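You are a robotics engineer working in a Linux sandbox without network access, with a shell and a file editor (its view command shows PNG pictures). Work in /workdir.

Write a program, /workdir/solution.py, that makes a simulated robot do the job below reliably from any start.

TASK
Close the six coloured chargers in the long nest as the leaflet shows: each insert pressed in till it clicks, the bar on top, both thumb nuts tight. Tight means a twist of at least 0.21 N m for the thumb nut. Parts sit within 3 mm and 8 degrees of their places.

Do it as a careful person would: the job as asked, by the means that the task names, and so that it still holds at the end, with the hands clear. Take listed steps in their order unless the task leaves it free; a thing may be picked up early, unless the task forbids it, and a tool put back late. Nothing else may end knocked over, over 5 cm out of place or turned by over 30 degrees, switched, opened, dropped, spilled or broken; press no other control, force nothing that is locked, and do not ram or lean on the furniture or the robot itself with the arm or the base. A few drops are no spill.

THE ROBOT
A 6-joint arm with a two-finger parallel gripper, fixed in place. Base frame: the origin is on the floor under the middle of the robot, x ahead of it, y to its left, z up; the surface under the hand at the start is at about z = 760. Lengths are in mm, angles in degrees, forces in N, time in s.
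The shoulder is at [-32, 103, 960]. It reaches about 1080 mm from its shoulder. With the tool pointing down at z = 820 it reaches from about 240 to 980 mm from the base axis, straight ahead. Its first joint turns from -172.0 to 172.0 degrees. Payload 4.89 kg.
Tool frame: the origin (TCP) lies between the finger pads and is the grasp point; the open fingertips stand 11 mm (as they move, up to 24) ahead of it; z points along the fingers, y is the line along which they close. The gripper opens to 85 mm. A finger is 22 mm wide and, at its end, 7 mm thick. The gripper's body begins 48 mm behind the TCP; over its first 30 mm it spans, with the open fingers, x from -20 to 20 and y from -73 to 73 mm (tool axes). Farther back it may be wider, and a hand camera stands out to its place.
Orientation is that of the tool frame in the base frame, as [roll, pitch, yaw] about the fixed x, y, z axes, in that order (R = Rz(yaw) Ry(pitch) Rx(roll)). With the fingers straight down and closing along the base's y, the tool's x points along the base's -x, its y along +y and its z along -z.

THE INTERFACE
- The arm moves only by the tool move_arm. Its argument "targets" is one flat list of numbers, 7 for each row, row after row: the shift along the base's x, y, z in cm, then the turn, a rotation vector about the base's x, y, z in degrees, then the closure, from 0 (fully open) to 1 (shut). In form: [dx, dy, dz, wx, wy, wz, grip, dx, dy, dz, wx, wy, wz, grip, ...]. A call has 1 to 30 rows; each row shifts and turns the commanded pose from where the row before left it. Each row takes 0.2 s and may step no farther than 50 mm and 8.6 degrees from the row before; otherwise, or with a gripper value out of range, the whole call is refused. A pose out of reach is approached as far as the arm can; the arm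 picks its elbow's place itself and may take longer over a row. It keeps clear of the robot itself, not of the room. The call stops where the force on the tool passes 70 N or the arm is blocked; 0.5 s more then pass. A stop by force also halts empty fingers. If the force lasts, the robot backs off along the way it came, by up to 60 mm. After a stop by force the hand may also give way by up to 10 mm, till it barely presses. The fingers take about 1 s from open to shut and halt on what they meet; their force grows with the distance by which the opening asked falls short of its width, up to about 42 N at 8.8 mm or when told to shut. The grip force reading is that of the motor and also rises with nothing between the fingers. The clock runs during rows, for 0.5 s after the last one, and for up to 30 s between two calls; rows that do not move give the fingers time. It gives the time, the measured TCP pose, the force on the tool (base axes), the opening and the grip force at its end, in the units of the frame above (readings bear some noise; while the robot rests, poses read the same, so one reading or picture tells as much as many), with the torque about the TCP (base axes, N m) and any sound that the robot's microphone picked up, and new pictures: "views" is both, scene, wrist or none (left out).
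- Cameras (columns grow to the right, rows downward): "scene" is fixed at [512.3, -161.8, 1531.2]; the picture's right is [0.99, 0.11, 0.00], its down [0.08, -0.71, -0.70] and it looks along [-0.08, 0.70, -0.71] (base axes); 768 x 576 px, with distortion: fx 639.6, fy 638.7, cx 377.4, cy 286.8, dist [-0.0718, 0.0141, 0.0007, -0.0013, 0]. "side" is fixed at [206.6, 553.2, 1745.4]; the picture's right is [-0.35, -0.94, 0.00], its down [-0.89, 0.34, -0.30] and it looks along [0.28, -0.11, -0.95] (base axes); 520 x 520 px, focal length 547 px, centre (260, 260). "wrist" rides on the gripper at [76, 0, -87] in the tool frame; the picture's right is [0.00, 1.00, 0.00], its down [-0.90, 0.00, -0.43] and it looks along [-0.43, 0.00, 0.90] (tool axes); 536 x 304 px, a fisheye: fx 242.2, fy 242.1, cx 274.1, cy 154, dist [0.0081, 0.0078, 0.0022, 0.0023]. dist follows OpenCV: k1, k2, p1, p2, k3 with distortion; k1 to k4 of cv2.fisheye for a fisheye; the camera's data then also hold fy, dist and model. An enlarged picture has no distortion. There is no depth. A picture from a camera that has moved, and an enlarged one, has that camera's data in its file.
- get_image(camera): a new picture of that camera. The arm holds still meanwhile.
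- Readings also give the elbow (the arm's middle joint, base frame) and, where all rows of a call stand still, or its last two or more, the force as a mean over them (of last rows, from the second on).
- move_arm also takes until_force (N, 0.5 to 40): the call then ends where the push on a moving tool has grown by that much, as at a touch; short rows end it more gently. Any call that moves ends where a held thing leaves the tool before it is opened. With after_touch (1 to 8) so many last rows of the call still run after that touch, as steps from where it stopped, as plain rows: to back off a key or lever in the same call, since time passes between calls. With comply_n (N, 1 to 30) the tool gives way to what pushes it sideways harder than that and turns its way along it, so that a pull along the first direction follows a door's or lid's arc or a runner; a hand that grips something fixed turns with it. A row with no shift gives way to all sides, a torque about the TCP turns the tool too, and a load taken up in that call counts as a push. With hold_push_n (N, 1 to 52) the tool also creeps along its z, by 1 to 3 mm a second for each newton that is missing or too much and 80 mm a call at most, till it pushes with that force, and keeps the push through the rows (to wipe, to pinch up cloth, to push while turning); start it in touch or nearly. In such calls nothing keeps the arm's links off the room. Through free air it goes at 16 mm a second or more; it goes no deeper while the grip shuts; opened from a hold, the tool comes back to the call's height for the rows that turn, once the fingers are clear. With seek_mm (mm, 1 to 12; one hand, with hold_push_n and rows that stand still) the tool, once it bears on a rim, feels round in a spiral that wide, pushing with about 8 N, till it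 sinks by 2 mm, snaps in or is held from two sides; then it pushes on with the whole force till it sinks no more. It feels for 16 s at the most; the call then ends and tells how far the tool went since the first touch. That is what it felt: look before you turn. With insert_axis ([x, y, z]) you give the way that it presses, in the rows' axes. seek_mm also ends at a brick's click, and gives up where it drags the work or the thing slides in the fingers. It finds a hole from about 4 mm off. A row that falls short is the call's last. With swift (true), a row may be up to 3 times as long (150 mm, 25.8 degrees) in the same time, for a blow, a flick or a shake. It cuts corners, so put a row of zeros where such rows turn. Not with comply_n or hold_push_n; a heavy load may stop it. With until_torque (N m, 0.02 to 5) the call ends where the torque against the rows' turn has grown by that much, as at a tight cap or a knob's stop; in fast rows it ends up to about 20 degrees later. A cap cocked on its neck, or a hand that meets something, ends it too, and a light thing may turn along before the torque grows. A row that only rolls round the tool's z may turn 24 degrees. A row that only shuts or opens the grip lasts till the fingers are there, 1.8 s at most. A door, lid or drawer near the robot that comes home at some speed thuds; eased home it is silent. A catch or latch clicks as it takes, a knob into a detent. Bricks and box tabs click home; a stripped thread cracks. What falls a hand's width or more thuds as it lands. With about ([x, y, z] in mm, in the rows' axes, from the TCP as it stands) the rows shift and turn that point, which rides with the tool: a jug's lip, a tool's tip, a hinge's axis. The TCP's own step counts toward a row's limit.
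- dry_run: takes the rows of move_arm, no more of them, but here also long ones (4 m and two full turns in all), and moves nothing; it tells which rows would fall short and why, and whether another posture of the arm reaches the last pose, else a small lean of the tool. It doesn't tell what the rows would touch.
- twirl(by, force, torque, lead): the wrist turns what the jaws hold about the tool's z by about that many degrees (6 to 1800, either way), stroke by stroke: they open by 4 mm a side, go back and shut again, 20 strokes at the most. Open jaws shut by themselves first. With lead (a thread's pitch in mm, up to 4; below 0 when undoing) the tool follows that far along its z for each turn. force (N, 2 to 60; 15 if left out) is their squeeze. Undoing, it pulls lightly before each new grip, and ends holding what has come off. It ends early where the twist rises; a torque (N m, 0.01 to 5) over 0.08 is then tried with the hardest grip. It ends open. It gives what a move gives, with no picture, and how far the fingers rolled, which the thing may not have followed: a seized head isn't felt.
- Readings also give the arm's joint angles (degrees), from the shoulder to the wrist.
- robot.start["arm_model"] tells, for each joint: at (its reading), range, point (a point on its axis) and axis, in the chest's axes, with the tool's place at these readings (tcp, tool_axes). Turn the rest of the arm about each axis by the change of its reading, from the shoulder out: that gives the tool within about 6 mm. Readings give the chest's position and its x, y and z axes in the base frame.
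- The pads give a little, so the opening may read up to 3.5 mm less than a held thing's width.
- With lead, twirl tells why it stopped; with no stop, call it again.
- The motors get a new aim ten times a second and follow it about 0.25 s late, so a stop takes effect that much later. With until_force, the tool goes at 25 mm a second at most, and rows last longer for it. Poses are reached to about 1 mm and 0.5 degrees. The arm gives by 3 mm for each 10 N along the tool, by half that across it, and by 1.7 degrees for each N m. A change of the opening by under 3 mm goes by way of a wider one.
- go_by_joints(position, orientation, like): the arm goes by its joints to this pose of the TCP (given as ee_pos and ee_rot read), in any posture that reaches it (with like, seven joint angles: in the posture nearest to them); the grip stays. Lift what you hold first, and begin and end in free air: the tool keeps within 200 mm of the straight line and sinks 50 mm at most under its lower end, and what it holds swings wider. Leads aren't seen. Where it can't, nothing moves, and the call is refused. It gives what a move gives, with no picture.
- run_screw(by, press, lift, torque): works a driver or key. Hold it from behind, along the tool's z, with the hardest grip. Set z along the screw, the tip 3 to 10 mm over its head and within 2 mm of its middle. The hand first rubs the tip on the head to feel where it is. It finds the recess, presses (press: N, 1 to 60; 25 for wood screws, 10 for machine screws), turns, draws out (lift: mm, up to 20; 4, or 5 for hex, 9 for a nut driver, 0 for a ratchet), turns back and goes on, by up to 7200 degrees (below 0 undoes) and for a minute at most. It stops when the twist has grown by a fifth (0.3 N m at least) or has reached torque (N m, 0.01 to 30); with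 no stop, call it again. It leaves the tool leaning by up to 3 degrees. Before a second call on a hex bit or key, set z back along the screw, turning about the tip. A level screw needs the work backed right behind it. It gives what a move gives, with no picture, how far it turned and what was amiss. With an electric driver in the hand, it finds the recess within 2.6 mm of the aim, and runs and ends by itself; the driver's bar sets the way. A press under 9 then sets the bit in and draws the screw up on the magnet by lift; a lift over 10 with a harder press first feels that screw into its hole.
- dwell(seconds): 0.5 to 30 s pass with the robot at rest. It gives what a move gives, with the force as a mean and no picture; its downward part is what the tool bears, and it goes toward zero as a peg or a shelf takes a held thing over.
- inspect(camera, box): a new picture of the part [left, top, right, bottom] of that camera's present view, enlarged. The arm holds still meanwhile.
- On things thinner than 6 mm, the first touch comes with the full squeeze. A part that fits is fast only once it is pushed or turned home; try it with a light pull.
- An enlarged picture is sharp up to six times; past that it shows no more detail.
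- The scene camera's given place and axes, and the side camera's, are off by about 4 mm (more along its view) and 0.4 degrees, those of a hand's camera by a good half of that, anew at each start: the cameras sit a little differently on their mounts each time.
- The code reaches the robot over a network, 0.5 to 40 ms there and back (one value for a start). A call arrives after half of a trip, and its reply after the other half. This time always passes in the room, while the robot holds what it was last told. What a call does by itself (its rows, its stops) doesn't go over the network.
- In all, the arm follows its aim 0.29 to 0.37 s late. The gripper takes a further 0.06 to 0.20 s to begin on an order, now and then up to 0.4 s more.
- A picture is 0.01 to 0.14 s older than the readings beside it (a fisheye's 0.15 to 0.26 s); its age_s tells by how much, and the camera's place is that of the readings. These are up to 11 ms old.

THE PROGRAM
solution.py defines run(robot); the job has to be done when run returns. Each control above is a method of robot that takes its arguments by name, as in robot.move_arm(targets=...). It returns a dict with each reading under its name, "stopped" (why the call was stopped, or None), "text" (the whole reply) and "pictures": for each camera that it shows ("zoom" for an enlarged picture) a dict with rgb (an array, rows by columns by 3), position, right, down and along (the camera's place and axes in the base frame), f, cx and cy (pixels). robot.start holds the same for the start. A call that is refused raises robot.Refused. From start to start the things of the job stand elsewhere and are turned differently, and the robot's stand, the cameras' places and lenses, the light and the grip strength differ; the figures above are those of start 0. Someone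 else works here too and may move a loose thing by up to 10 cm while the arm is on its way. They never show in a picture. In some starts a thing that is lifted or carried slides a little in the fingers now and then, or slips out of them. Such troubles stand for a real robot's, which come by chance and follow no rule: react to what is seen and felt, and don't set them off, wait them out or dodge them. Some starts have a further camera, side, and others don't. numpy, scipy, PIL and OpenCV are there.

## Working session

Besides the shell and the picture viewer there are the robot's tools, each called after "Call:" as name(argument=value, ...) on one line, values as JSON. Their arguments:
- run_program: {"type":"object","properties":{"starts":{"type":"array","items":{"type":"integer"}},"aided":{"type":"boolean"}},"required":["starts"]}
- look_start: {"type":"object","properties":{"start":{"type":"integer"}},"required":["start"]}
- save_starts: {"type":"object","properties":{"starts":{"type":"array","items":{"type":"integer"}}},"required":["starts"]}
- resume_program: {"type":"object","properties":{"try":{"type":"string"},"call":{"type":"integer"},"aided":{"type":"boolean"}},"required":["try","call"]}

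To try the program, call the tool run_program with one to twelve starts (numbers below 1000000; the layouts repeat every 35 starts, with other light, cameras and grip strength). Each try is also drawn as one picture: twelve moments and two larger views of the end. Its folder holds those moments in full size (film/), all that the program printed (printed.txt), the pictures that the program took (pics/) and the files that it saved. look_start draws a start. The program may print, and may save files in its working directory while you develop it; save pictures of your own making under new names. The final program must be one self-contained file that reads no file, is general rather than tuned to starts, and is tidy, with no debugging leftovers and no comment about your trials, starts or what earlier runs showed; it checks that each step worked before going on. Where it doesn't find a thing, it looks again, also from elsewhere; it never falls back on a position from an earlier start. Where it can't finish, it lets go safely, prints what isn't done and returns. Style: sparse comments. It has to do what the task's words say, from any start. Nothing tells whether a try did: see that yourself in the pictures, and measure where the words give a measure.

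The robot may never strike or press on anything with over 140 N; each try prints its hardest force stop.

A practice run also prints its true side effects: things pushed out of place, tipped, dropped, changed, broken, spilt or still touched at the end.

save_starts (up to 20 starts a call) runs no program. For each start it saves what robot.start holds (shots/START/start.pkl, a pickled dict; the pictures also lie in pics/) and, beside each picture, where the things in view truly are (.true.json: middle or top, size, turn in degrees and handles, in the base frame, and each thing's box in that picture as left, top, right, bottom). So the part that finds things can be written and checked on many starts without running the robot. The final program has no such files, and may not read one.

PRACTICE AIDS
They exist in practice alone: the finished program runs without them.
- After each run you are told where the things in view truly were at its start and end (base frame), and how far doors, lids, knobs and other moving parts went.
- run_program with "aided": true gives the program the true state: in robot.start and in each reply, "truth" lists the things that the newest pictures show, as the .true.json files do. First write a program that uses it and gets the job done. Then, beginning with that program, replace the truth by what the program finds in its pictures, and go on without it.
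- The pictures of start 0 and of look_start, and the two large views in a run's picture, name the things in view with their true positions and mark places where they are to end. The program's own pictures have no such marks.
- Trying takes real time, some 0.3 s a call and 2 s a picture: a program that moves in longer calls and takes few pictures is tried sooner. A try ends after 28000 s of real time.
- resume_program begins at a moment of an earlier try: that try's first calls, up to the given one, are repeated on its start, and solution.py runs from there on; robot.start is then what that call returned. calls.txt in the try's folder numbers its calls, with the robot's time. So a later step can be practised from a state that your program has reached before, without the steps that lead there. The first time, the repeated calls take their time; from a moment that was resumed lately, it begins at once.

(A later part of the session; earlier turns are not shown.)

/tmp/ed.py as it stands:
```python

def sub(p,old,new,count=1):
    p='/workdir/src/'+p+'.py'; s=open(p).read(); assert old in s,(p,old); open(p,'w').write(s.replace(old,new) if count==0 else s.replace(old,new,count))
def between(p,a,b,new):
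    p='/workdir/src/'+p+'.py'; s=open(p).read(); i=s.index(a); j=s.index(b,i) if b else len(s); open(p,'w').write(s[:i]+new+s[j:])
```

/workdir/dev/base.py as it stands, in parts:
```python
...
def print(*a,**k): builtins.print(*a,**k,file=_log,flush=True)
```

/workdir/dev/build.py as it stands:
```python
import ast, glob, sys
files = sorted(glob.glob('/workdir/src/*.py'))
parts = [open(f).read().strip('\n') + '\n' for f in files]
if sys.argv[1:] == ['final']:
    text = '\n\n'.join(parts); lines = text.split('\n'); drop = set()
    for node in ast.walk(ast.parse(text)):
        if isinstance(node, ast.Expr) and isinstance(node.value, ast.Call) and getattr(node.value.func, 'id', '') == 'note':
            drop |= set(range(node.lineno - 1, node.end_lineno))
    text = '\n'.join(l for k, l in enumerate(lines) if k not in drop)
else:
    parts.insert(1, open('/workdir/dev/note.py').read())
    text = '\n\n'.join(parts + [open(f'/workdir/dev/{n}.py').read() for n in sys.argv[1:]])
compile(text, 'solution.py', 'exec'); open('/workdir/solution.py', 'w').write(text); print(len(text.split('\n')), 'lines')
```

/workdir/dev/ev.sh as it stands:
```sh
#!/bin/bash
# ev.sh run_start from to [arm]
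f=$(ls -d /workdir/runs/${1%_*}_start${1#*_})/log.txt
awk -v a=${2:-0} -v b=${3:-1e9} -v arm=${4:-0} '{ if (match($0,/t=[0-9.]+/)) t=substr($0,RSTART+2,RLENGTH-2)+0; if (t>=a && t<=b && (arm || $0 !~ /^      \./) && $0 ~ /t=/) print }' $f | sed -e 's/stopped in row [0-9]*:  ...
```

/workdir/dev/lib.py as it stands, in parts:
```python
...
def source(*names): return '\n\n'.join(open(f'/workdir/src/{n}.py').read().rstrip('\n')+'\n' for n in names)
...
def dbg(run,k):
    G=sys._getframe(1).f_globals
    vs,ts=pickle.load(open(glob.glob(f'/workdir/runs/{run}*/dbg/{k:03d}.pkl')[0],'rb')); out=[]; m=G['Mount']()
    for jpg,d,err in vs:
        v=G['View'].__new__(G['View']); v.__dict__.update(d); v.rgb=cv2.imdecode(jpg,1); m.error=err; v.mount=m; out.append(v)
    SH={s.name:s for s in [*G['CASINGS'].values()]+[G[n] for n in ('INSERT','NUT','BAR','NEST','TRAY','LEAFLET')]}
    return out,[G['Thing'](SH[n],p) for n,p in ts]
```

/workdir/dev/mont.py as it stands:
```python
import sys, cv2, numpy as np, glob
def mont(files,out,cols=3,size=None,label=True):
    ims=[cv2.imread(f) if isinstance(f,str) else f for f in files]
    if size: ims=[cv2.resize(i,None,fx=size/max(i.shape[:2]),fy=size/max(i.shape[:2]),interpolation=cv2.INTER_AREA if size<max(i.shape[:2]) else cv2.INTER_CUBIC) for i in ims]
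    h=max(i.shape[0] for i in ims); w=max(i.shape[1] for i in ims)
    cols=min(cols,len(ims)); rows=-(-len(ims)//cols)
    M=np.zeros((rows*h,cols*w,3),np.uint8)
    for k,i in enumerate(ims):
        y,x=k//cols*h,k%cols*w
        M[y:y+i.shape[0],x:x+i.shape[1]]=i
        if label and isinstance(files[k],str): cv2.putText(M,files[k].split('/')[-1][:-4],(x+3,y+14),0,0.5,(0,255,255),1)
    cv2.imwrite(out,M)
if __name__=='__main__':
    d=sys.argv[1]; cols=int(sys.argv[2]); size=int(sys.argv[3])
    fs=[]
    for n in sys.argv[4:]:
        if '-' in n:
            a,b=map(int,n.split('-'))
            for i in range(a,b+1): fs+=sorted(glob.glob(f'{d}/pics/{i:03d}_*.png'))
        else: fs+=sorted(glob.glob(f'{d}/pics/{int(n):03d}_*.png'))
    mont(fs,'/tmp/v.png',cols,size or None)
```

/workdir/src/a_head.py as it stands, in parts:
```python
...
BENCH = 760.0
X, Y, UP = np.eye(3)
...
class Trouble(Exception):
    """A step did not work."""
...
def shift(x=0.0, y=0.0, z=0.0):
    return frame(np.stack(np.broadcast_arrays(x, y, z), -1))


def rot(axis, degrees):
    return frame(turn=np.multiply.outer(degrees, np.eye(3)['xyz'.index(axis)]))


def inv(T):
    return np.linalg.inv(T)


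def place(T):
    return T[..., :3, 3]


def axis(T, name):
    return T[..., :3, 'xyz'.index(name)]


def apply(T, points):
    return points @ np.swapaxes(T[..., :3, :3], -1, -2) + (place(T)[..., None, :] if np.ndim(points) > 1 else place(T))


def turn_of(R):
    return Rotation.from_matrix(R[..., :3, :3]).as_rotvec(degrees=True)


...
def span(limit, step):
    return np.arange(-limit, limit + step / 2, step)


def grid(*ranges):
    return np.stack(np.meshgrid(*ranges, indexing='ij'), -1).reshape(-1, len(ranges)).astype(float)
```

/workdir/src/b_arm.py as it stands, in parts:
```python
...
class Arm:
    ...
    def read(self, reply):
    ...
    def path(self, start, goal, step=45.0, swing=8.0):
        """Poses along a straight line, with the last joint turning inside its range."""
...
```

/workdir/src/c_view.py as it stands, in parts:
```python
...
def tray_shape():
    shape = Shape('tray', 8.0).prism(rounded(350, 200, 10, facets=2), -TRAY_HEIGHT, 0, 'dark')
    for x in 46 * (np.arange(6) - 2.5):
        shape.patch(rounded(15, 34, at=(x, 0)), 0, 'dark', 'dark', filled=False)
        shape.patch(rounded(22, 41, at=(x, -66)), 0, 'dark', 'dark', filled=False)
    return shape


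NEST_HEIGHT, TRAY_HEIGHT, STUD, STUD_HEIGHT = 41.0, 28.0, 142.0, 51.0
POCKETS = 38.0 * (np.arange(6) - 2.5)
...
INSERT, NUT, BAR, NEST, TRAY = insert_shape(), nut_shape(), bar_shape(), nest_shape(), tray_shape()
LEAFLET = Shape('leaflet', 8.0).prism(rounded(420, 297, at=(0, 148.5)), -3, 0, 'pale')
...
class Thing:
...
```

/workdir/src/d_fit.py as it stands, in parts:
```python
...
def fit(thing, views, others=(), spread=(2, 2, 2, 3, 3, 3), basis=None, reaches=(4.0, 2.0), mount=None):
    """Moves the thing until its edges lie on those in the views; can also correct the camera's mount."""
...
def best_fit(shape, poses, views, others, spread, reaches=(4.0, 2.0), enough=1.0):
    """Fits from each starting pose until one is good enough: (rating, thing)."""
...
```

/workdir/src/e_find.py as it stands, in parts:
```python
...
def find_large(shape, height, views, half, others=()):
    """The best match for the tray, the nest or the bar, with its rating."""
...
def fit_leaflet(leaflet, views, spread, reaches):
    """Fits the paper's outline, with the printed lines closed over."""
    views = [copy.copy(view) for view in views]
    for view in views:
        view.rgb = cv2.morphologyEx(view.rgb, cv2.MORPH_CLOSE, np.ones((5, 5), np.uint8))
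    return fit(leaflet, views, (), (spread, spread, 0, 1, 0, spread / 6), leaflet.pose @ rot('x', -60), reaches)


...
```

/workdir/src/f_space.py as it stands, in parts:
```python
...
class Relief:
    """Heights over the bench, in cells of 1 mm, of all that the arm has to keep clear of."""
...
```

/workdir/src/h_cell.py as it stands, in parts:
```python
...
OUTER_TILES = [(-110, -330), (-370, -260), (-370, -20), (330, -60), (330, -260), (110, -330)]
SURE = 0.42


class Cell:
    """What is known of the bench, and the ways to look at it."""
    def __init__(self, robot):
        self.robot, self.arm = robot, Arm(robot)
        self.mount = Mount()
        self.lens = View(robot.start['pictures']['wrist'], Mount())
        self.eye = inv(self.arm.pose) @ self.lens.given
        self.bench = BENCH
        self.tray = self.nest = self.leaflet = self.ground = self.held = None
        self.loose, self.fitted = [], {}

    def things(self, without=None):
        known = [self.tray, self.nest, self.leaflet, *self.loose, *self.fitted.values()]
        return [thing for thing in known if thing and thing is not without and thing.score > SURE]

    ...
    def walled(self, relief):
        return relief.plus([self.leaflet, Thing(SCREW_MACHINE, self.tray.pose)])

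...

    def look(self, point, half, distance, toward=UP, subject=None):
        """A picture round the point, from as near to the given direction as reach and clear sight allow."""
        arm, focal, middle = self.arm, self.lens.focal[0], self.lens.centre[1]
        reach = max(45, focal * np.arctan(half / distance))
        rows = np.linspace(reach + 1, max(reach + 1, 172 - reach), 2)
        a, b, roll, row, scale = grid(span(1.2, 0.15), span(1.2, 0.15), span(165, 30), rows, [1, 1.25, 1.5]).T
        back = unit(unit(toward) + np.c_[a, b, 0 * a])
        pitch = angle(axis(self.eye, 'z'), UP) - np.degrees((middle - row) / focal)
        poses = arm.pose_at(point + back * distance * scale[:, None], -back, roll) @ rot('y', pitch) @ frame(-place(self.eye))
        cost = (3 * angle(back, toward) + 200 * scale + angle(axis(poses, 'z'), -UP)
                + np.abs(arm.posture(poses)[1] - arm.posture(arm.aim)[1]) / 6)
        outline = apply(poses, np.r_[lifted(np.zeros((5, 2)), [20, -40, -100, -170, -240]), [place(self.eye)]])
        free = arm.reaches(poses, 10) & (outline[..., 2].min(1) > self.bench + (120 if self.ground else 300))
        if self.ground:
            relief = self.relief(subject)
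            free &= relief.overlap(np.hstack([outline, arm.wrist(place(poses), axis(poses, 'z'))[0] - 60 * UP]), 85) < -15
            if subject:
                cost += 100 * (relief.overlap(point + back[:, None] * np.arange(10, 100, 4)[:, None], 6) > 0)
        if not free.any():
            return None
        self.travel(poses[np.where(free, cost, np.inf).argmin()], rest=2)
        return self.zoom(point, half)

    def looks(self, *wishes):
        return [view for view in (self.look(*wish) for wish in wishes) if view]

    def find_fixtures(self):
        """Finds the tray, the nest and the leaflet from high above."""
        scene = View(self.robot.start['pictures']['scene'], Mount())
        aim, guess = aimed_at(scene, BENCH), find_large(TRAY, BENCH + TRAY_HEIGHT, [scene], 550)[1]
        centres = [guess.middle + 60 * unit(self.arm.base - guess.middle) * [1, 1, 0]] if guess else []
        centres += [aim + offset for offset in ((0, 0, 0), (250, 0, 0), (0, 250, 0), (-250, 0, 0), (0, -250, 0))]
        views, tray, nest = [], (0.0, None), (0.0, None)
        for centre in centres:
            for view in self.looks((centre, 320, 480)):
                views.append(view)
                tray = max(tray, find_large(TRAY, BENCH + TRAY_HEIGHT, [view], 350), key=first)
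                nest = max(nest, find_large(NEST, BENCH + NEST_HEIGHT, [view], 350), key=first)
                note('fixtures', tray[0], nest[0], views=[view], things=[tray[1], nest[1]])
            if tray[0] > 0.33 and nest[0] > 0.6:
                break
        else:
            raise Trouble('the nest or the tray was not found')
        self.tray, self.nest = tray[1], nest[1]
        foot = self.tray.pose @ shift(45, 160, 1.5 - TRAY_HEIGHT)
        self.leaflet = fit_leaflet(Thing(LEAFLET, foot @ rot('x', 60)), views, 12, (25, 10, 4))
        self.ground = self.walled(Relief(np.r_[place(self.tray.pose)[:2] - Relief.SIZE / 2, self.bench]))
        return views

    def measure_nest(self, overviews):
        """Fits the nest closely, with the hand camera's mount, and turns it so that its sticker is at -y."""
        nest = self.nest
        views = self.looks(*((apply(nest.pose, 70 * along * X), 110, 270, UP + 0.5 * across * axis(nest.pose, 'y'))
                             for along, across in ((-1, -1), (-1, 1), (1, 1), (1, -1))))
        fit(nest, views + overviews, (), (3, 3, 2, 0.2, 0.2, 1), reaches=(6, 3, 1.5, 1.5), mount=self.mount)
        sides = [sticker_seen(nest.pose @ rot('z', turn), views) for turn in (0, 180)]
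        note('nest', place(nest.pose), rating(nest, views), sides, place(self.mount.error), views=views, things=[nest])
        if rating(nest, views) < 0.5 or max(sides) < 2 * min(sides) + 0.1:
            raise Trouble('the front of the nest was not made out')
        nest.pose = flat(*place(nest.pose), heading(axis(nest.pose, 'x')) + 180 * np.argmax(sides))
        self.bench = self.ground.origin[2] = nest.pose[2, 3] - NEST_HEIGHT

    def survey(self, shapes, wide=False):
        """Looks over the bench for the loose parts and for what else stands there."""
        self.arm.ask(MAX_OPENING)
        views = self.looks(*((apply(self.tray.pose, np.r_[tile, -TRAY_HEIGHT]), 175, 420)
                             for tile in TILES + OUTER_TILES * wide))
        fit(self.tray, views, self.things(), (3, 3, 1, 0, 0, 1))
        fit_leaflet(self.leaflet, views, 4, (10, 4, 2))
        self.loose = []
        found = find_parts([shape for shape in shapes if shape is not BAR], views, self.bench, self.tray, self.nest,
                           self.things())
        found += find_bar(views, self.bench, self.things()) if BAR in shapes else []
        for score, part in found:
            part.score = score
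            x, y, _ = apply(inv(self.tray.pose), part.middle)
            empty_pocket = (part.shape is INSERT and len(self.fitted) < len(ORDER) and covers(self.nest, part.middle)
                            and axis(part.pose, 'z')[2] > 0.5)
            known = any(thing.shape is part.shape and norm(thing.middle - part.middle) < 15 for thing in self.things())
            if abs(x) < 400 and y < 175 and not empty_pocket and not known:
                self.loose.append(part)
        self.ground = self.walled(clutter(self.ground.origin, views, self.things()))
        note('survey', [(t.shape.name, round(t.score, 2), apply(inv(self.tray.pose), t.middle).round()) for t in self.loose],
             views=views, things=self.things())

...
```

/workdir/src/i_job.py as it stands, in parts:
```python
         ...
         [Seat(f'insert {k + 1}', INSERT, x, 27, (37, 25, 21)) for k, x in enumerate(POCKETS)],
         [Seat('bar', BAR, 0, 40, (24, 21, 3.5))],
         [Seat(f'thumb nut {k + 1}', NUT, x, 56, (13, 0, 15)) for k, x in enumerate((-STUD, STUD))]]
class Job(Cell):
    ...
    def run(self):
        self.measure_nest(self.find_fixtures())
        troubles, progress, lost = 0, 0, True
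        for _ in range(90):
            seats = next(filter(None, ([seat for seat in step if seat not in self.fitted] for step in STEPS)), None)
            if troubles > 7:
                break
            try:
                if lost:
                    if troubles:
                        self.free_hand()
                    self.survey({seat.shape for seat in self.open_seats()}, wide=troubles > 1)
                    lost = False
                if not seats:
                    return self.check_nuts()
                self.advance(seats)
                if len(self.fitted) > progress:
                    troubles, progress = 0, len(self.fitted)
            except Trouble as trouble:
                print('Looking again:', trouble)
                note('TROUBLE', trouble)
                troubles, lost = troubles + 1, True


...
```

```bash
cd /workdir && cat > /tmp/p.py <<'E'
exec(open('/tmp/ed.py').read())
sub('h_cell',"SURE = 0.42\n","ROLLS = span(165, 30)\nSURE = 0.42\n")
sub('h_cell',"self.loose, self.fitted = [], {}","self.loose, self.fitted, self.overviews = [], {}, []")
sub('h_cell',"toward=UP, subject=None):","toward=UP, subject=None, rolls=ROLLS):")
sub('h_cell',"grid(span(1.2, 0.15), span(1.2, 0.15), span(165, 30), rows, [1, 1.25, 1.5]).T","grid(span(1.2, 0.15), span(1.2, 0.15), rolls, rows, [1, 1.25, 1.5]).T")
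between('h_cell',"        views, tray, nest = [], (0.0, None)","    def measure_nest",'''        tray = nest = (0.0, None)
        for centre in centres:
            for view in self.looks((centre, 320, 480)):
                self.overviews.append(view)
                tray = max(tray, find_large(TRAY, BENCH + TRAY_HEIGHT, [view], 350), key=first)
                nest = max(nest, find_large(NEST, BENCH + NEST_HEIGHT, [view], 350), key=first)
                note('fixtures', tray[0], nest[0], views=[view], things=[tray[1], nest[1]])
            if tray[0] > 0.33 and nest[0] > 0.6:
                break
        else:
            raise Trouble('the nest or the tray was not found')
        self.tray, self.nest = tray[1], nest[1]
        self.fit_tray(self.overviews)
        self.ground = self.walled(Relief(np.r_[place(self.tray.pose)[:2] - Relief.SIZE / 2, self.bench]))

    def fit_tray(self, views):
        """Fits the tray, which also matches fairly well one pocket off, and the leaflet behind it."""
        shifted = self.tray.pose @ shift(span(TRAY_PITCH, TRAY_PITCH))
        self.tray = best_fit(TRAY, shifted, views, self.things(self.tray), (5, 5, 0.5, 0, 0, 1.2), (12, 6, 3))[1]
        foot = self.tray.pose @ shift(45, 160, 1.5 - TRAY_HEIGHT)
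        self.leaflet = fit_leaflet(Thing(LEAFLET, foot @ rot('x', 60)), views, 12, (25, 10, 4, 2))

''')
between('h_cell',"    def measure_nest","        sides = [sticker",'''    def measure_nest(self):
        """Fits the nest closely and turns it so that its sticker is at -y; the varied rolls give the camera's mount."""
        nest, corners = self.nest, ((-1, -1), (-1, 1), (1, 1), (1, -1))
        views = self.looks(*((apply(nest.pose, 70 * along * X), 110, 270, UP + 0.5 * across * axis(nest.pose, 'y'), None, rolls)
                             for (along, across), rolls in zip(corners, np.split(ROLLS, 4))))
        fit(nest, views + self.overviews, (), (3, 3, 2, 0.2, 0.2, 1), reaches=(6, 3, 1.5, 1.5), mount=self.mount)
''')
sub('h_cell',"""        fit(self.tray, views, self.things(), (3, 3, 1, 0, 0, 1))
        fit_leaflet(self.leaflet, views, 4, (10, 4, 2))
        self.loose = []
""","""        self.loose = []
        self.fit_tray(views + self.overviews)
""")
sub('c_view',"for x in 46 * (np.arange(6) - 2.5):","for x in TRAY_PITCH * (np.arange(6) - 2.5):")
sub('c_view',"NEST_HEIGHT, TRAY_HEIGHT, STUD, STUD_HEIGHT = 41.0, 28.0, 142.0, 51.0","NEST_HEIGHT, TRAY_HEIGHT, TRAY_PITCH, STUD = 41.0, 28.0, 46.0, 142.0")
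sub('i_job',"self.measure_nest(self.find_fixtures())","self.find_fixtures()\n        self.measure_nest()")
sub('i_job',"(24, 21, 3.5)","(24, 22, 3.5)")
E
python3 /tmp/p.py; grep -n STUD_HEIGHT src/*; cat > /tmp/t2.py <<'E'
import sys,re,time; sys.path.insert(0,'/workdir/dev')
from lib import *
def note(*a,**k): pass
exec(source('a_head','b_arm','c_view','d_fit','e_find','f_space','g_grasp','h_cell'))
for r in ['020_start0','020_start1','020_start3','020_start5','022_start7','022_start15','022_start18']:
    vs,ts=dbg(r,1); vs2,ts2=dbg(r,3)
    c=Cell.__new__(Cell); c.tray,c.nest=ts; c.leaflet=None; c.loose=[]; c.fitted={}
    c.fit_tray(vs); a=place(c.tray.pose),place(inv(c.tray.pose)@c.leaflet.pose),turn_of(inv(c.tray.pose)@c.leaflet.pose)
    vs[0].mount=vs2[0].mount
    c.fit_tray(vs2+vs); b=place(c.tray.pose),place(inv(c.tray.pose)@c.leaflet.pose),turn_of(inv(c.tray.pose)@c.leaflet.pose)
    print(r,*a,'\n          ',*b,'\n   old    ',place(ts2[0].pose),place(inv(ts2[0].pose)@ts2[2].pose))
E
python3 /tmp/t2.py
```

```text
020_start0 [578.87 549.46 788.01] [ 40.74 161.78 -26.5 ] [60.01 -0.55 -0.95] 
           [578.13 546.28 787.95] [ 43.2  159.89 -26.5 ] [60.01 -0.7  -1.22] 
   old     [578.18 546.35 787.9 ] [ 42.98 159.83 -26.4 ]
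020_start1 [572.82 546.4  788.  ] [ 45.05 155.7  -26.49] [60.    0.06  0.1 ] 
           [577.46 546.94 787.9 ] [ 31.33 153.66 -26.48] [60.   -0.48 -0.83] 
   old     [577.39 546.93 787.85] [ 31.38 153.61 -26.35]
020_start3 [648.04 619.08 788.01] [ 35.11 167.74 -26.57] [60.05 -0.19 -0.33] 
           [648.03 617.25 787.83] [ 36.17 166.88 -26.62] [60.01 -0.23 -0.39] 
   old     [648.05 617.28 787.69] [ 35.93 166.79 -26.25]
020_start5 [602.29 574.4  787.99] [ 57.15 172.01 -26.52] [59.98 -0.73 -1.26] 
           [602.65 573.74 787.77] [ 59.12 171.4  -26.55] [60.02 -0.84 -1.45] 
   old     [602.64 573.77 787.6 ] [ 59.09 171.34 -26.12]
022_start7 [578.17 687.83 787.99] [ 32.   154.54 -26.45] [59.94  0.    0.01] 
           [576.75 688.44 787.73] [ 29.81 154.44 -26.43] [60.01 -0.02 -0.03] 
   old     [576.8  688.48 787.42] [ 29.86 154.31 -25.87]
022_start15 [684.81 651.55 788.  ] [ 30.75 154.42 -26.49] [59.96  0.42  0.73] 
           [683.71 652.73 787.78] [ 30.35 154.55 -26.42] [59.97  0.03  0.05] 
   old     [683.76 652.7  787.58] [ 30.19 154.47 -26.08]
022_start18 [752.19 580.74 788.  ] [ 29.43 153.3  -26.51] [60.01  0.16  0.28] 
           [753.69 582.44 787.86] [ 30.5  154.59 -26.43] [60.05 -0.01 -0.02] 
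   old     [721.17 614.92 787.79] [ 43.86 154.53 -26.3 ]
```

```bash
cd /workdir && python3 dev/build.py
```

```text
1612 lines
```

Call:
run_program(starts=[2,4,6,7,12,15,18,1], aided=true)

```text
start 2: the program ran to its end; ended at 1210 s after 407 calls; force stops 0; side effects: none; picture: runs/023_start2/film.png
truly, at the start (base frame, mm): closing nest middle [554.0, 357.0, 806.0], turned 116.0 degrees; blue casing middle [651.0, 451.0, 793.0], turned 45.0 degrees; red casing middle [520.0, 581.0, 793.0], turned 45.0 degrees; yellow casing middle [585.0, 516.0, 793.0], turned 45.0 degrees; yellow casing middle [683.0, 419.0, 793.0], turned 45.0 degrees; blue casing middle [553.0, 549.0, 793.0], turned 45.0 degrees; red casing middle [618.0, 484.0, 793.0], turned 45.0 degrees; clamp bar middle [695.0, 593.0, 792.0], turned -45.0 degrees; power insert middle [707.0, 655.0, 779.0], turned -77.0 degrees; power insert middle [459.0, 559.0, 767.0], turned 24.0 degrees; power insert middle [632.0, 563.0, 789.0], turned 45.0 degrees; power insert middle [618.0, 734.0, 779.0], turned -37.0 degrees; power insert middle [773.0, 308.0, 767.0], turned -159.0 degrees; power insert middle [433.0, 509.0, 767.0], turned 29.0 degrees; thumb nut middle [515.0, 634.0, 793.0], turned -45.0 degrees; thumb nut middle [773.0, 453.0, 796.0], turned 134.0 degrees
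truly, at the end (base frame, mm): closing nest middle [554.0, 357.0, 806.0], turned 116.0 degrees; blue casing middle [529.0, 408.0, 796.0], turned -154.0 degrees; red casing middle [579.0, 305.0, 796.0], turned 25.0 degrees; yellow casing middle [546.0, 374.0, 796.0], turned 26.0 degrees; yellow casing middle [562.0, 340.0, 796.0], turned -154.0 degrees; blue casing middle [596.0, 271.0, 796.0], turned -154.0 degrees; red casing middle [512.0, 442.0, 796.0], turned -154.0 degrees; clamp bar middle [554.0, 357.0, 835.0], turned -64.0 degrees; power insert middle [579.0, 305.0, 808.0], turned -154.0 degrees; power insert middle [512.0, 442.0, 808.0], turned -154.0 degrees; power insert middle [596.0, 271.0, 808.0], turned -154.0 degrees; power insert middle [546.0, 374.0, 808.0], turned 26.0 degrees; power insert middle [562.0, 340.0, 808.0], turned -154.0 degrees; power insert middle [529.0, 408.0, 808.0], turned -154.0 degrees; thumb nut middle [491.0, 484.0, 849.0], turned 44.0 degrees; thumb nut middle [617.0, 229.0, 849.0], turned 102.0 degrees
Done: six chargers closed and clamped.

start 4: the program ran to its end; ended at 1713 s after 585 calls; force stops 1, the hardest at 70 N; side effects: none; picture: runs/023_start4/film.png
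truly, at the start (base frame, mm): closing nest middle [527.0, 472.0, 806.0], turned -33.0 degrees; blue casing middle [728.0, 420.0, 788.0], turned -65.0 degrees; red casing middle [520.0, 652.0, 793.0], turned 45.0 degrees; yellow casing middle [585.0, 587.0, 793.0], turned 45.0 degrees; yellow casing middle [683.0, 489.0, 793.0], turned 45.0 degrees; blue casing middle [553.0, 619.0, 793.0], turned 45.0 degrees; red casing middle [618.0, 554.0, 793.0], turned 45.0 degrees; clamp bar middle [695.0, 664.0, 792.0], turned -45.0 degrees; power insert middle [650.0, 777.0, 778.0], turned -24.0 degrees; power insert middle [600.0, 666.0, 789.0], turned 45.0 degrees; power insert middle [714.0, 723.0, 767.0], turned -148.0 degrees; power insert middle [538.0, 807.0, 767.0], turned 67.0 degrees; power insert middle [697.0, 569.0, 789.0], turned 45.0 degrees; power insert middle [836.0, 599.0, 779.0], turned 124.0 degrees; thumb nut middle [515.0, 704.0, 793.0], turned -45.0 degrees; thumb nut middle [742.0, 553.0, 796.0], turned 117.0 degrees
truly, at the end (base frame, mm): closing nest middle [527.0, 472.0, 806.0], turned -33.0 degrees; blue casing middle [575.0, 441.0, 796.0], turned -123.0 degrees; red casing middle [479.0, 504.0, 796.0], turned 57.0 degrees; yellow casing middle [543.0, 461.0, 796.0], turned 57.0 degrees; yellow casing middle [511.0, 483.0, 796.0], turned 57.0 degrees; blue casing middle [447.0, 524.0, 796.0], turned 57.0 degrees; red casing middle [606.0, 419.0, 796.0], turned 57.0 degrees; clamp bar middle [527.0, 472.0, 835.0], turned 147.0 degrees; power insert middle [511.0, 483.0, 808.0], turned 57.0 degrees; power insert middle [447.0, 524.0, 808.0], turned 57.0 degrees; power insert middle [606.0, 419.0, 808.0], turned 57.0 degrees; power insert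 middle [575.0, 441.0, 808.0], turned 58.0 degrees; power insert middle [543.0, 461.0, 808.0], turned 57.0 degrees; power insert middle [479.0, 504.0, 808.0], turned 57.0 degrees; thumb nut middle [646.0, 396.0, 849.0], turned -103.0 degrees; thumb nut middle [407.0, 549.0, 849.0], turned -67.0 degrees
Looking again: stopped in row 25: the force on the tool passed its limit at 70 N (the readings are from after the stop); the commanded pose is now the measured one
Looking again: the fingers met something above the insert
Looking again: the fingers met something above the insert
Looking again: the insert is not where it was seen
Done: six chargers closed and clamped.

start 6: the program ran to its end; ended at 1394 s after 479 calls; force stops 0; side effects: none; picture: runs/023_start6/film.png
truly, at the start (base frame, mm): closing nest middle [561.0, 189.0, 806.0], turned 113.0 degrees; blue casing middle [721.0, 239.0, 793.0], turned 45.0 degrees; red casing middle [591.0, 369.0, 793.0], turned 45.0 degrees; yellow casing middle [656.0, 304.0, 793.0], turned 45.0 degrees; yellow casing middle [754.0, 206.0, 793.0], turned 45.0 degrees; blue casing middle [624.0, 337.0, 793.0], turned 45.0 degrees; red casing middle [689.0, 272.0, 793.0], turned 45.0 degrees; clamp bar middle [766.0, 381.0, 792.0], turned -45.0 degrees; power insert middle [529.0, 441.0, 767.0], turned 136.0 degrees; power insert middle [794.0, 435.0, 767.0], turned -32.0 degrees; power insert middle [703.0, 351.0, 789.0], turned 45.0 degrees; power insert middle [735.0, 318.0, 789.0], turned 45.0 degrees; power insert middle [798.0, 119.0, 767.0], turned -176.0 degrees; power insert middle [800.0, 253.0, 789.0], turned 45.0 degrees; thumb nut middle [623.0, 433.0, 796.0], turned -69.0 degrees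; thumb nut middle [806.0, 201.0, 793.0], turned -45.0 degrees
truly, at the end (base frame, mm): closing nest middle [561.0, 189.0, 806.0], turned 113.0 degrees; blue casing middle [539.0, 242.0, 796.0], turned -157.0 degrees; red casing middle [584.0, 137.0, 796.0], turned -157.0 degrees; yellow casing middle [554.0, 206.0, 796.0], turned -157.0 degrees; yellow casing middle [569.0, 173.0, 796.0], turned -156.0 degrees; blue casing middle [599.0, 102.0, 796.0], turned -156.0 degrees; red casing middle [522.0, 276.0, 796.0], turned -157.0 degrees; clamp bar middle [560.0, 189.0, 835.0], turned -67.0 degrees; power insert middle [599.0, 102.0, 808.0], turned -157.0 degrees; power insert middle [569.0, 173.0, 808.0], turned -156.0 degrees; power insert middle [539.0, 242.0, 808.0], turned -157.0 degrees; power insert middle [522.0, 276.0, 808.0], turned -155.0 degrees; power insert middle [584.0, 137.0, 808.0], turned -157.0 degrees; power insert middle [554.0, 206.0, 808.0], turned -157.0 degrees; thumb nut middle [618.0, 59.0, 849.0], turned -99.0 degrees; thumb nut middle [505.0, 320.0, 849.0], turned 12.0 degrees
Looking again: stopped in row 2: the held thing left the tool; the commanded pose is now the measured one
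Looking again: the fingers met something above the insert
Done: six chargers closed and clamped.

start 7: the program ran to its end; ended at 1051 s after 357 calls; force stops 0; side effects: none; picture: runs/023_start7/film.png
truly, at the start (base frame, mm): closing nest middle [418.0, 546.0, 806.0], turned -46.0 degrees; blue casing middle [580.0, 593.0, 793.0], turned 45.0 degrees; red casing middle [449.0, 723.0, 793.0], turned 45.0 degrees; yellow casing middle [515.0, 658.0, 793.0], turned 45.0 degrees; yellow casing middle [593.0, 384.0, 788.0], turned 26.0 degrees; blue casing middle [482.0, 690.0, 793.0], turned 45.0 degrees; red casing middle [547.0, 625.0, 793.0], turned 45.0 degrees; clamp bar middle [601.0, 768.0, 794.0], turned 127.0 degrees; power insert middle [496.0, 770.0, 789.0], turned 45.0 degrees; power insert middle [529.0, 737.0, 789.0], turned 45.0 degrees; power insert middle [561.0, 705.0, 789.0], turned 45.0 degrees; power insert middle [594.0, 672.0, 789.0], turned 45.0 degrees; power insert middle [626.0, 639.0, 789.0], turned 45.0 degrees; power insert middle [659.0, 607.0, 789.0], turned 45.0 degrees; thumb nut middle [444.0, 775.0, 793.0], turned -45.0 degrees; thumb nut middle [664.0, 555.0, 793.0], turned -45.0 degrees
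truly, at the end (base frame, mm): closing nest middle [418.0, 546.0, 806.0], turned -46.0 degrees; blue casing middle [458.0, 505.0, 796.0], turned 44.0 degrees; red casing middle [378.0, 588.0, 796.0], turned 43.0 degrees; yellow casing middle [431.0, 532.0, 796.0], turned 44.0 degrees; yellow casing middle [405.0, 560.0, 796.0], turned 44.0 degrees; blue casing middle [351.0, 614.0, 796.0], turned 43.0 degrees; red casing middle [484.0, 477.0, 796.0], turned 44.0 degrees; clamp bar middle [417.0, 547.0, 835.0], turned -46.0 degrees; power insert middle [431.0, 532.0, 808.0], turned 44.0 degrees; power insert middle [378.0, 588.0, 808.0], turned 43.0 degrees; power insert middle [458.0, 505.0, 808.0], turned 43.0 degrees; power insert middle [484.0, 477.0, 808.0], turned 44.0 degrees; power insert middle [351.0, 614.0, 808.0], turned 44.0 degrees; power insert middle [405.0, 560.0, 808.0], turned 44.0 degrees; thumb nut middle [319.0, 649.0, 849.0], turned 121.0 degrees; thumb nut middle [516.0, 444.0, 849.0], turned 119.0 degrees
Done: six chargers closed and clamped.

start 12: the program ran to its end; ended at 1532 s after 579 calls; force stops 0; side effects: none; picture: runs/023_start12/film.png
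truly, at the start (base frame, mm): closing nest middle [479.0, 441.0, 806.0], turned -51.0 degrees; blue casing middle [686.0, 416.0, 793.0], turned 45.0 degrees; red casing middle [556.0, 546.0, 793.0], turned 45.0 degrees; yellow casing middle [621.0, 481.0, 793.0], turned 45.0 degrees; yellow casing middle [718.0, 383.0, 793.0], turned 45.0 degrees; blue casing middle [588.0, 513.0, 793.0], turned 45.0 degrees; red casing middle [653.0, 448.0, 793.0], turned 45.0 degrees; clamp bar middle [730.0, 558.0, 792.0], turned -45.0 degrees; power insert middle [568.0, 683.0, 767.0], turned 116.0 degrees; power insert middle [653.0, 342.0, 773.0], turned -50.0 degrees; power insert middle [668.0, 528.0, 789.0], turned 45.0 degrees; power insert middle [795.0, 556.0, 779.0], turned 134.0 degrees; power insert middle [664.0, 302.0, 767.0], turned 167.0 degrees; power insert middle [772.0, 320.0, 767.0], turned 56.0 degrees; thumb nut middle [550.0, 598.0, 793.0], turned -45.0 degrees; thumb nut middle [771.0, 378.0, 793.0], turned -45.0 degrees
truly, at the end (base frame, mm): closing nest middle [479.0, 441.0, 806.0], turned -51.0 degrees; blue casing middle [514.0, 397.0, 796.0], turned 39.0 degrees; red casing middle [442.0, 486.0, 796.0], turned 39.0 degrees; yellow casing middle [491.0, 426.0, 796.0], turned 39.0 degrees; yellow casing middle [466.0, 455.0, 796.0], turned 39.0 degrees; blue casing middle [419.0, 514.0, 796.0], turned 39.0 degrees; red casing middle [539.0, 368.0, 796.0], turned 39.0 degrees; clamp bar middle [479.0, 441.0, 835.0], turned 129.0 degrees; power insert middle [491.0, 426.0, 808.0], turned 38.0 degrees; power insert middle [466.0, 455.0, 808.0], turned 38.0 degrees; power insert middle [539.0, 368.0, 808.0], turned 39.0 degrees; power insert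 middle [514.0, 397.0, 808.0], turned 40.0 degrees; power insert middle [419.0, 514.0, 808.0], turned 40.0 degrees; power insert middle [442.0, 486.0, 808.0], turned 39.0 degrees; thumb nut middle [569.0, 331.0, 849.0], turned -121.0 degrees; thumb nut middle [389.0, 551.0, 849.0], turned 116.0 degrees
Looking again: the thumb nut 2 is not in its seat
Looking again: no thumb nut was found that can be taken
Looking again: no thumb nut was found that can be taken
Looking again: no thumb nut was found that can be taken
Looking again: no thumb nut was found that can be taken
Looking again: no thumb nut was found that can be taken
Looking again: no thumb nut was found that can be taken
Looking again: no thumb nut was found that can be taken
Not done: thumb nut 2

start 15: the program ran to its end; ended at 817 s after 359 calls; force stops 0; side effects: none; picture: runs/023_start15/film.png
truly, at the start (base frame, mm): closing nest middle [588.0, 445.0, 806.0], turned -50.0 degrees; blue casing middle [686.0, 557.0, 793.0], turned 45.0 degrees; red casing middle [556.0, 687.0, 793.0], turned 45.0 degrees; yellow casing middle [621.0, 622.0, 793.0], turned 45.0 degrees; yellow casing middle [670.0, 498.0, 788.0], turned 150.0 degrees; blue casing middle [528.0, 820.0, 770.0], turned -117.0 degrees; red casing middle [727.0, 424.0, 788.0], turned 121.0 degrees; clamp bar middle [730.0, 699.0, 792.0], turned -45.0 degrees; power insert middle [602.0, 734.0, 789.0], turned 45.0 degrees; power insert middle [556.0, 571.0, 767.0], turned 132.0 degrees; power insert middle [747.0, 761.0, 767.0], turned -154.0 degrees; power insert middle [700.0, 636.0, 789.0], turned 45.0 degrees; power insert middle [733.0, 604.0, 789.0], turned 45.0 degrees; power insert middle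 [765.0, 571.0, 789.0], turned 45.0 degrees; thumb nut middle [550.0, 740.0, 793.0], turned -45.0 degrees; thumb nut middle [798.0, 543.0, 796.0], turned 28.0 degrees
truly, at the end (base frame, mm): closing nest middle [588.0, 445.0, 806.0], turned -50.0 degrees; blue casing middle [526.0, 517.0, 796.0], turned 40.0 degrees; red casing middle [551.0, 489.0, 796.0], turned 40.0 degrees; yellow casing middle [600.0, 430.0, 796.0], turned 40.0 degrees; yellow casing middle [576.0, 460.0, 796.0], turned 40.0 degrees; blue casing middle [525.0, 821.0, 770.0], turned -115.0 degrees; red casing middle [649.0, 372.0, 796.0], turned 40.0 degrees; clamp bar middle [730.0, 699.0, 792.0], turned -45.0 degrees; power insert middle [602.0, 734.0, 789.0], turned 45.0 degrees; power insert middle [556.0, 571.0, 767.0], turned 132.0 degrees; power insert middle [747.0, 761.0, 767.0], turned -154.0 degrees; power insert middle [700.0, 636.0, 789.0], turned 45.0 degrees; power insert middle [733.0, 604.0, 789.0], turned 45.0 degrees; power insert middle [765.0, 571.0, 789.0], turned 45.0 degrees; thumb nut middle [550.0, 740.0, 793.0], turned -45.0 degrees; thumb nut middle [798.0, 543.0, 796.0], turned 28.0 degrees
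Looking again: no blue casing was found that can be taken
Looking again: no blue casing was found that can be taken
Looking again: no blue casing was found that can be taken
Looking again: the fingers met something above the blue casing
Looking again: no blue casing was found that can be taken
Looking again: no blue casing was found that can be taken
Looking again: no blue casing was found that can be taken
Looking again: no blue casing was found that can be taken
Not done: blue casing 5, insert 1, insert 2, insert 3, insert 4, insert 5, insert 6, bar, thumb nut 1, thumb nut 2

start 18: the program ran to its end; ended at 2303 s after 1038 calls; force stops 0; side effects: none; picture: runs/023_start18/film.png
truly, at the start (base frame, mm): closing nest middle [643.0, 416.0, 806.0], turned -40.0 degrees; blue casing middle [757.0, 486.0, 793.0], turned 45.0 degrees; red casing middle [854.0, 645.0, 788.0], turned 99.0 degrees; yellow casing middle [692.0, 552.0, 793.0], turned 45.0 degrees; yellow casing middle [789.0, 454.0, 793.0], turned 45.0 degrees; blue casing middle [659.0, 584.0, 793.0], turned 45.0 degrees; red casing middle [724.0, 519.0, 793.0], turned 45.0 degrees; clamp bar middle [801.0, 629.0, 792.0], turned -45.0 degrees; power insert middle [586.0, 755.0, 767.0], turned 100.0 degrees; power insert middle [706.0, 631.0, 789.0], turned 45.0 degrees; power insert middle [609.0, 573.0, 779.0], turned 125.0 degrees; power insert middle [771.0, 566.0, 789.0], turned 45.0 degrees; power insert middle [818.0, 361.0, 767.0], turned -99.0 degrees; power insert middle [836.0, 501.0, 789.0], turned 45.0 degrees; thumb nut middle [621.0, 669.0, 793.0], turned -45.0 degrees; thumb nut middle [827.0, 426.0, 796.0], turned -132.0 degrees
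truly, at the end (base frame, mm): closing nest middle [642.0, 415.0, 806.0], turned -40.0 degrees; blue casing middle [685.0, 378.0, 796.0], turned 51.0 degrees; red casing middle [599.0, 453.0, 796.0], turned -129.0 degrees; yellow casing middle [657.0, 403.0, 796.0], turned 50.0 degrees; yellow casing middle [628.0, 428.0, 796.0], turned 50.0 degrees; blue casing middle [570.0, 477.0, 796.0], turned 51.0 degrees; red casing middle [715.0, 356.0, 796.0], turned 50.0 degrees; clamp bar middle [643.0, 415.0, 835.0], turned 140.0 degrees; power insert middle [599.0, 453.0, 808.0], turned 52.0 degrees; power insert middle [715.0, 356.0, 808.0], turned 51.0 degrees; power insert middle [628.0, 428.0, 808.0], turned 51.0 degrees; power insert middle [657.0, 403.0, 808.0], turned 50.0 degrees; power insert middle [570.0, 477.0, 808.0], turned 53.0 degrees; power insert middle [685.0, 378.0, 808.0], turned 50.0 degrees; thumb nut middle [532.0, 506.0, 849.0], turned 114.0 degrees; thumb nut middle [454.0, 592.0, 768.0], turned -144.0 degrees
Looking again: stopped in row 8: the held thing left the tool; the commanded pose is now the measured one
Looking again: no bar was found that can be taken
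Looking again: no bar was found that can be taken
Looking again: the thumb nut 1 is not in its seat
Looking again: the thumb nut 1 does not go in
Looking again: the thumb nut 1 does not go in
Looking again: the thumb nut 1 does not go in
Looking again: the thumb nut 1 does not go in
Looking again: the thumb nut 1 does not go in
Looking again: the thumb nut 1 does not go in
Looking again: the thumb nut 1 does not go in
Not done: thumb nut 1, thumb nut 2

start 1: the program ran to its end; ended at 1150 s after 385 calls; force stops 0; side effects: none; picture: runs/023_start1/film.png
truly, at the start (base frame, mm): closing nest middle [492.0, 376.0, 806.0], turned 138.0 degrees; blue casing middle [451.0, 700.0, 788.0], turned 59.0 degrees; red casing middle [696.0, 292.0, 788.0], turned 103.0 degrees; yellow casing middle [515.0, 516.0, 793.0], turned 45.0 degrees; yellow casing middle [612.0, 419.0, 793.0], turned 45.0 degrees; blue casing middle [482.0, 549.0, 793.0], turned 45.0 degrees; red casing middle [547.0, 484.0, 793.0], turned 45.0 degrees; clamp bar middle [660.0, 582.0, 794.0], turned 137.0 degrees; power insert middle [496.0, 628.0, 789.0], turned 45.0 degrees; power insert middle [479.0, 462.0, 767.0], turned -42.0 degrees; power insert middle [561.0, 563.0, 789.0], turned 45.0 degrees; power insert middle [594.0, 530.0, 789.0], turned 45.0 degrees; power insert middle [626.0, 498.0, 789.0], turned 45.0 degrees; power insert middle [659.0, 465.0, 789.0], turned 45.0 degrees; thumb nut middle [444.0, 634.0, 793.0], turned -45.0 degrees; thumb nut middle [665.0, 413.0, 793.0], turned -45.0 degrees
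truly, at the end (base frame, mm): closing nest middle [492.0, 376.0, 806.0], turned 138.0 degrees; blue casing middle [449.0, 415.0, 796.0], turned -132.0 degrees; red casing middle [535.0, 339.0, 796.0], turned -132.0 degrees; yellow casing middle [478.0, 389.0, 796.0], turned -132.0 degrees; yellow casing middle [506.0, 364.0, 796.0], turned -132.0 degrees; blue casing middle [563.0, 314.0, 796.0], turned -130.0 degrees; red casing middle [421.0, 440.0, 796.0], turned 48.0 degrees; clamp bar middle [492.0, 376.0, 835.0], turned 138.0 degrees; power insert middle [449.0, 415.0, 808.0], turned -132.0 degrees; power insert middle [421.0, 440.0, 808.0], turned -133.0 degrees; power insert middle [563.0, 314.0, 808.0], turned -132.0 degrees; power insert middle [535.0, 339.0, 808.0], turned -132.0 degrees; power insert middle [478.0, 389.0, 808.0], turned -133.0 degrees; power insert middle [506.0, 364.0, 808.0], turned -134.0 degrees; thumb nut middle [597.0, 281.0, 849.0], turned -58.0 degrees; thumb nut middle [386.0, 471.0, 849.0], turned -55.0 degrees
Done: six chargers closed and clamped.
```

```bash
cd /workdir; for s in 4 6 12 15 18; do echo == $s; W=140 dev/ev.sh 023_$s | grep TROUBLE | cut -c1-100; done; grep -n "passed its limit" runs/023_start4/log.txt | cut -c1-200
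```

```text
== 4
t=515 TROUBLE stopped in row 25: the force on the tool passed its limit at 70 N (the readings are fr
t=638 TROUBLE the fingers met something above the insert
t=732 TROUBLE the fingers met something above the insert
t=880 TROUBLE the insert is not where it was seen
== 6
t=678 TROUBLE stopped in row 2: the held thing left the tool; the commanded pose is now the measured
t=734 TROUBLE the fingers met something above the insert
== 12
t=1196 TROUBLE the thumb nut 2 is not in its seat
t=1217 TROUBLE no thumb nut was found that can be taken
t=1259 TROUBLE no thumb nut was found that can be taken
t=1310 TROUBLE no thumb nut was found that can be taken
t=1360 TROUBLE no thumb nut was found that can be taken
t=1413 TROUBLE no thumb nut was found that can be taken
t=1465 TROUBLE no thumb nut was found that can be taken
t=1517 TROUBLE no thumb nut was found that can be taken
== 15
t=264 TROUBLE no blue casing was found that can be taken
t=319 TROUBLE no blue casing was found that can be taken
t=402 TROUBLE no blue casing was found that can be taken
t=495 TROUBLE the fingers met something above the blue casing
t=575 TROUBLE no blue casing was found that can be taken
t=655 TROUBLE no blue casing was found that can be taken
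t=734 TROUBLE no blue casing was found that can be taken
t=814 TROUBLE no blue casing was found that can be taken
== 18
t=563 TROUBLE stopped in row 8: the held thing left the tool; the commanded pose is now the measured
t=749 TROUBLE no bar was found that can be taken
t=784 TROUBLE no bar was found that can be taken
t=1124 TROUBLE the thumb nut 1 is not in its seat
t=1219 TROUBLE the thumb nut 1 does not go in
t=1393 TROUBLE the thumb nut 1 does not go in
t=1538 TROUBLE the thumb nut 1 does not go in
t=1702 TROUBLE the thumb nut 1 does not go in
t=1950 TROUBLE the thumb nut 1 does not go in
t=2167 TROUBLE the thumb nut 1 does not go in
t=2294 TROUBLE the thumb nut 1 does not go in
267:      . t=514.9 [379.9, 732.5, 827.8] [177.5, 20.7, 10.3] err [ 0.49 -0.37 16.04] F [0.5, -0.9, 1.7] w 39.5 stopped in row 25: the force on the tool passed its limit at 70 N (the readings are from
268:t=515 cpu=102  TROUBLE stopped in row 25: the force on the tool passed its limit at 70 N (the readings are from after the stop); the commanded pose is now the measured one
```

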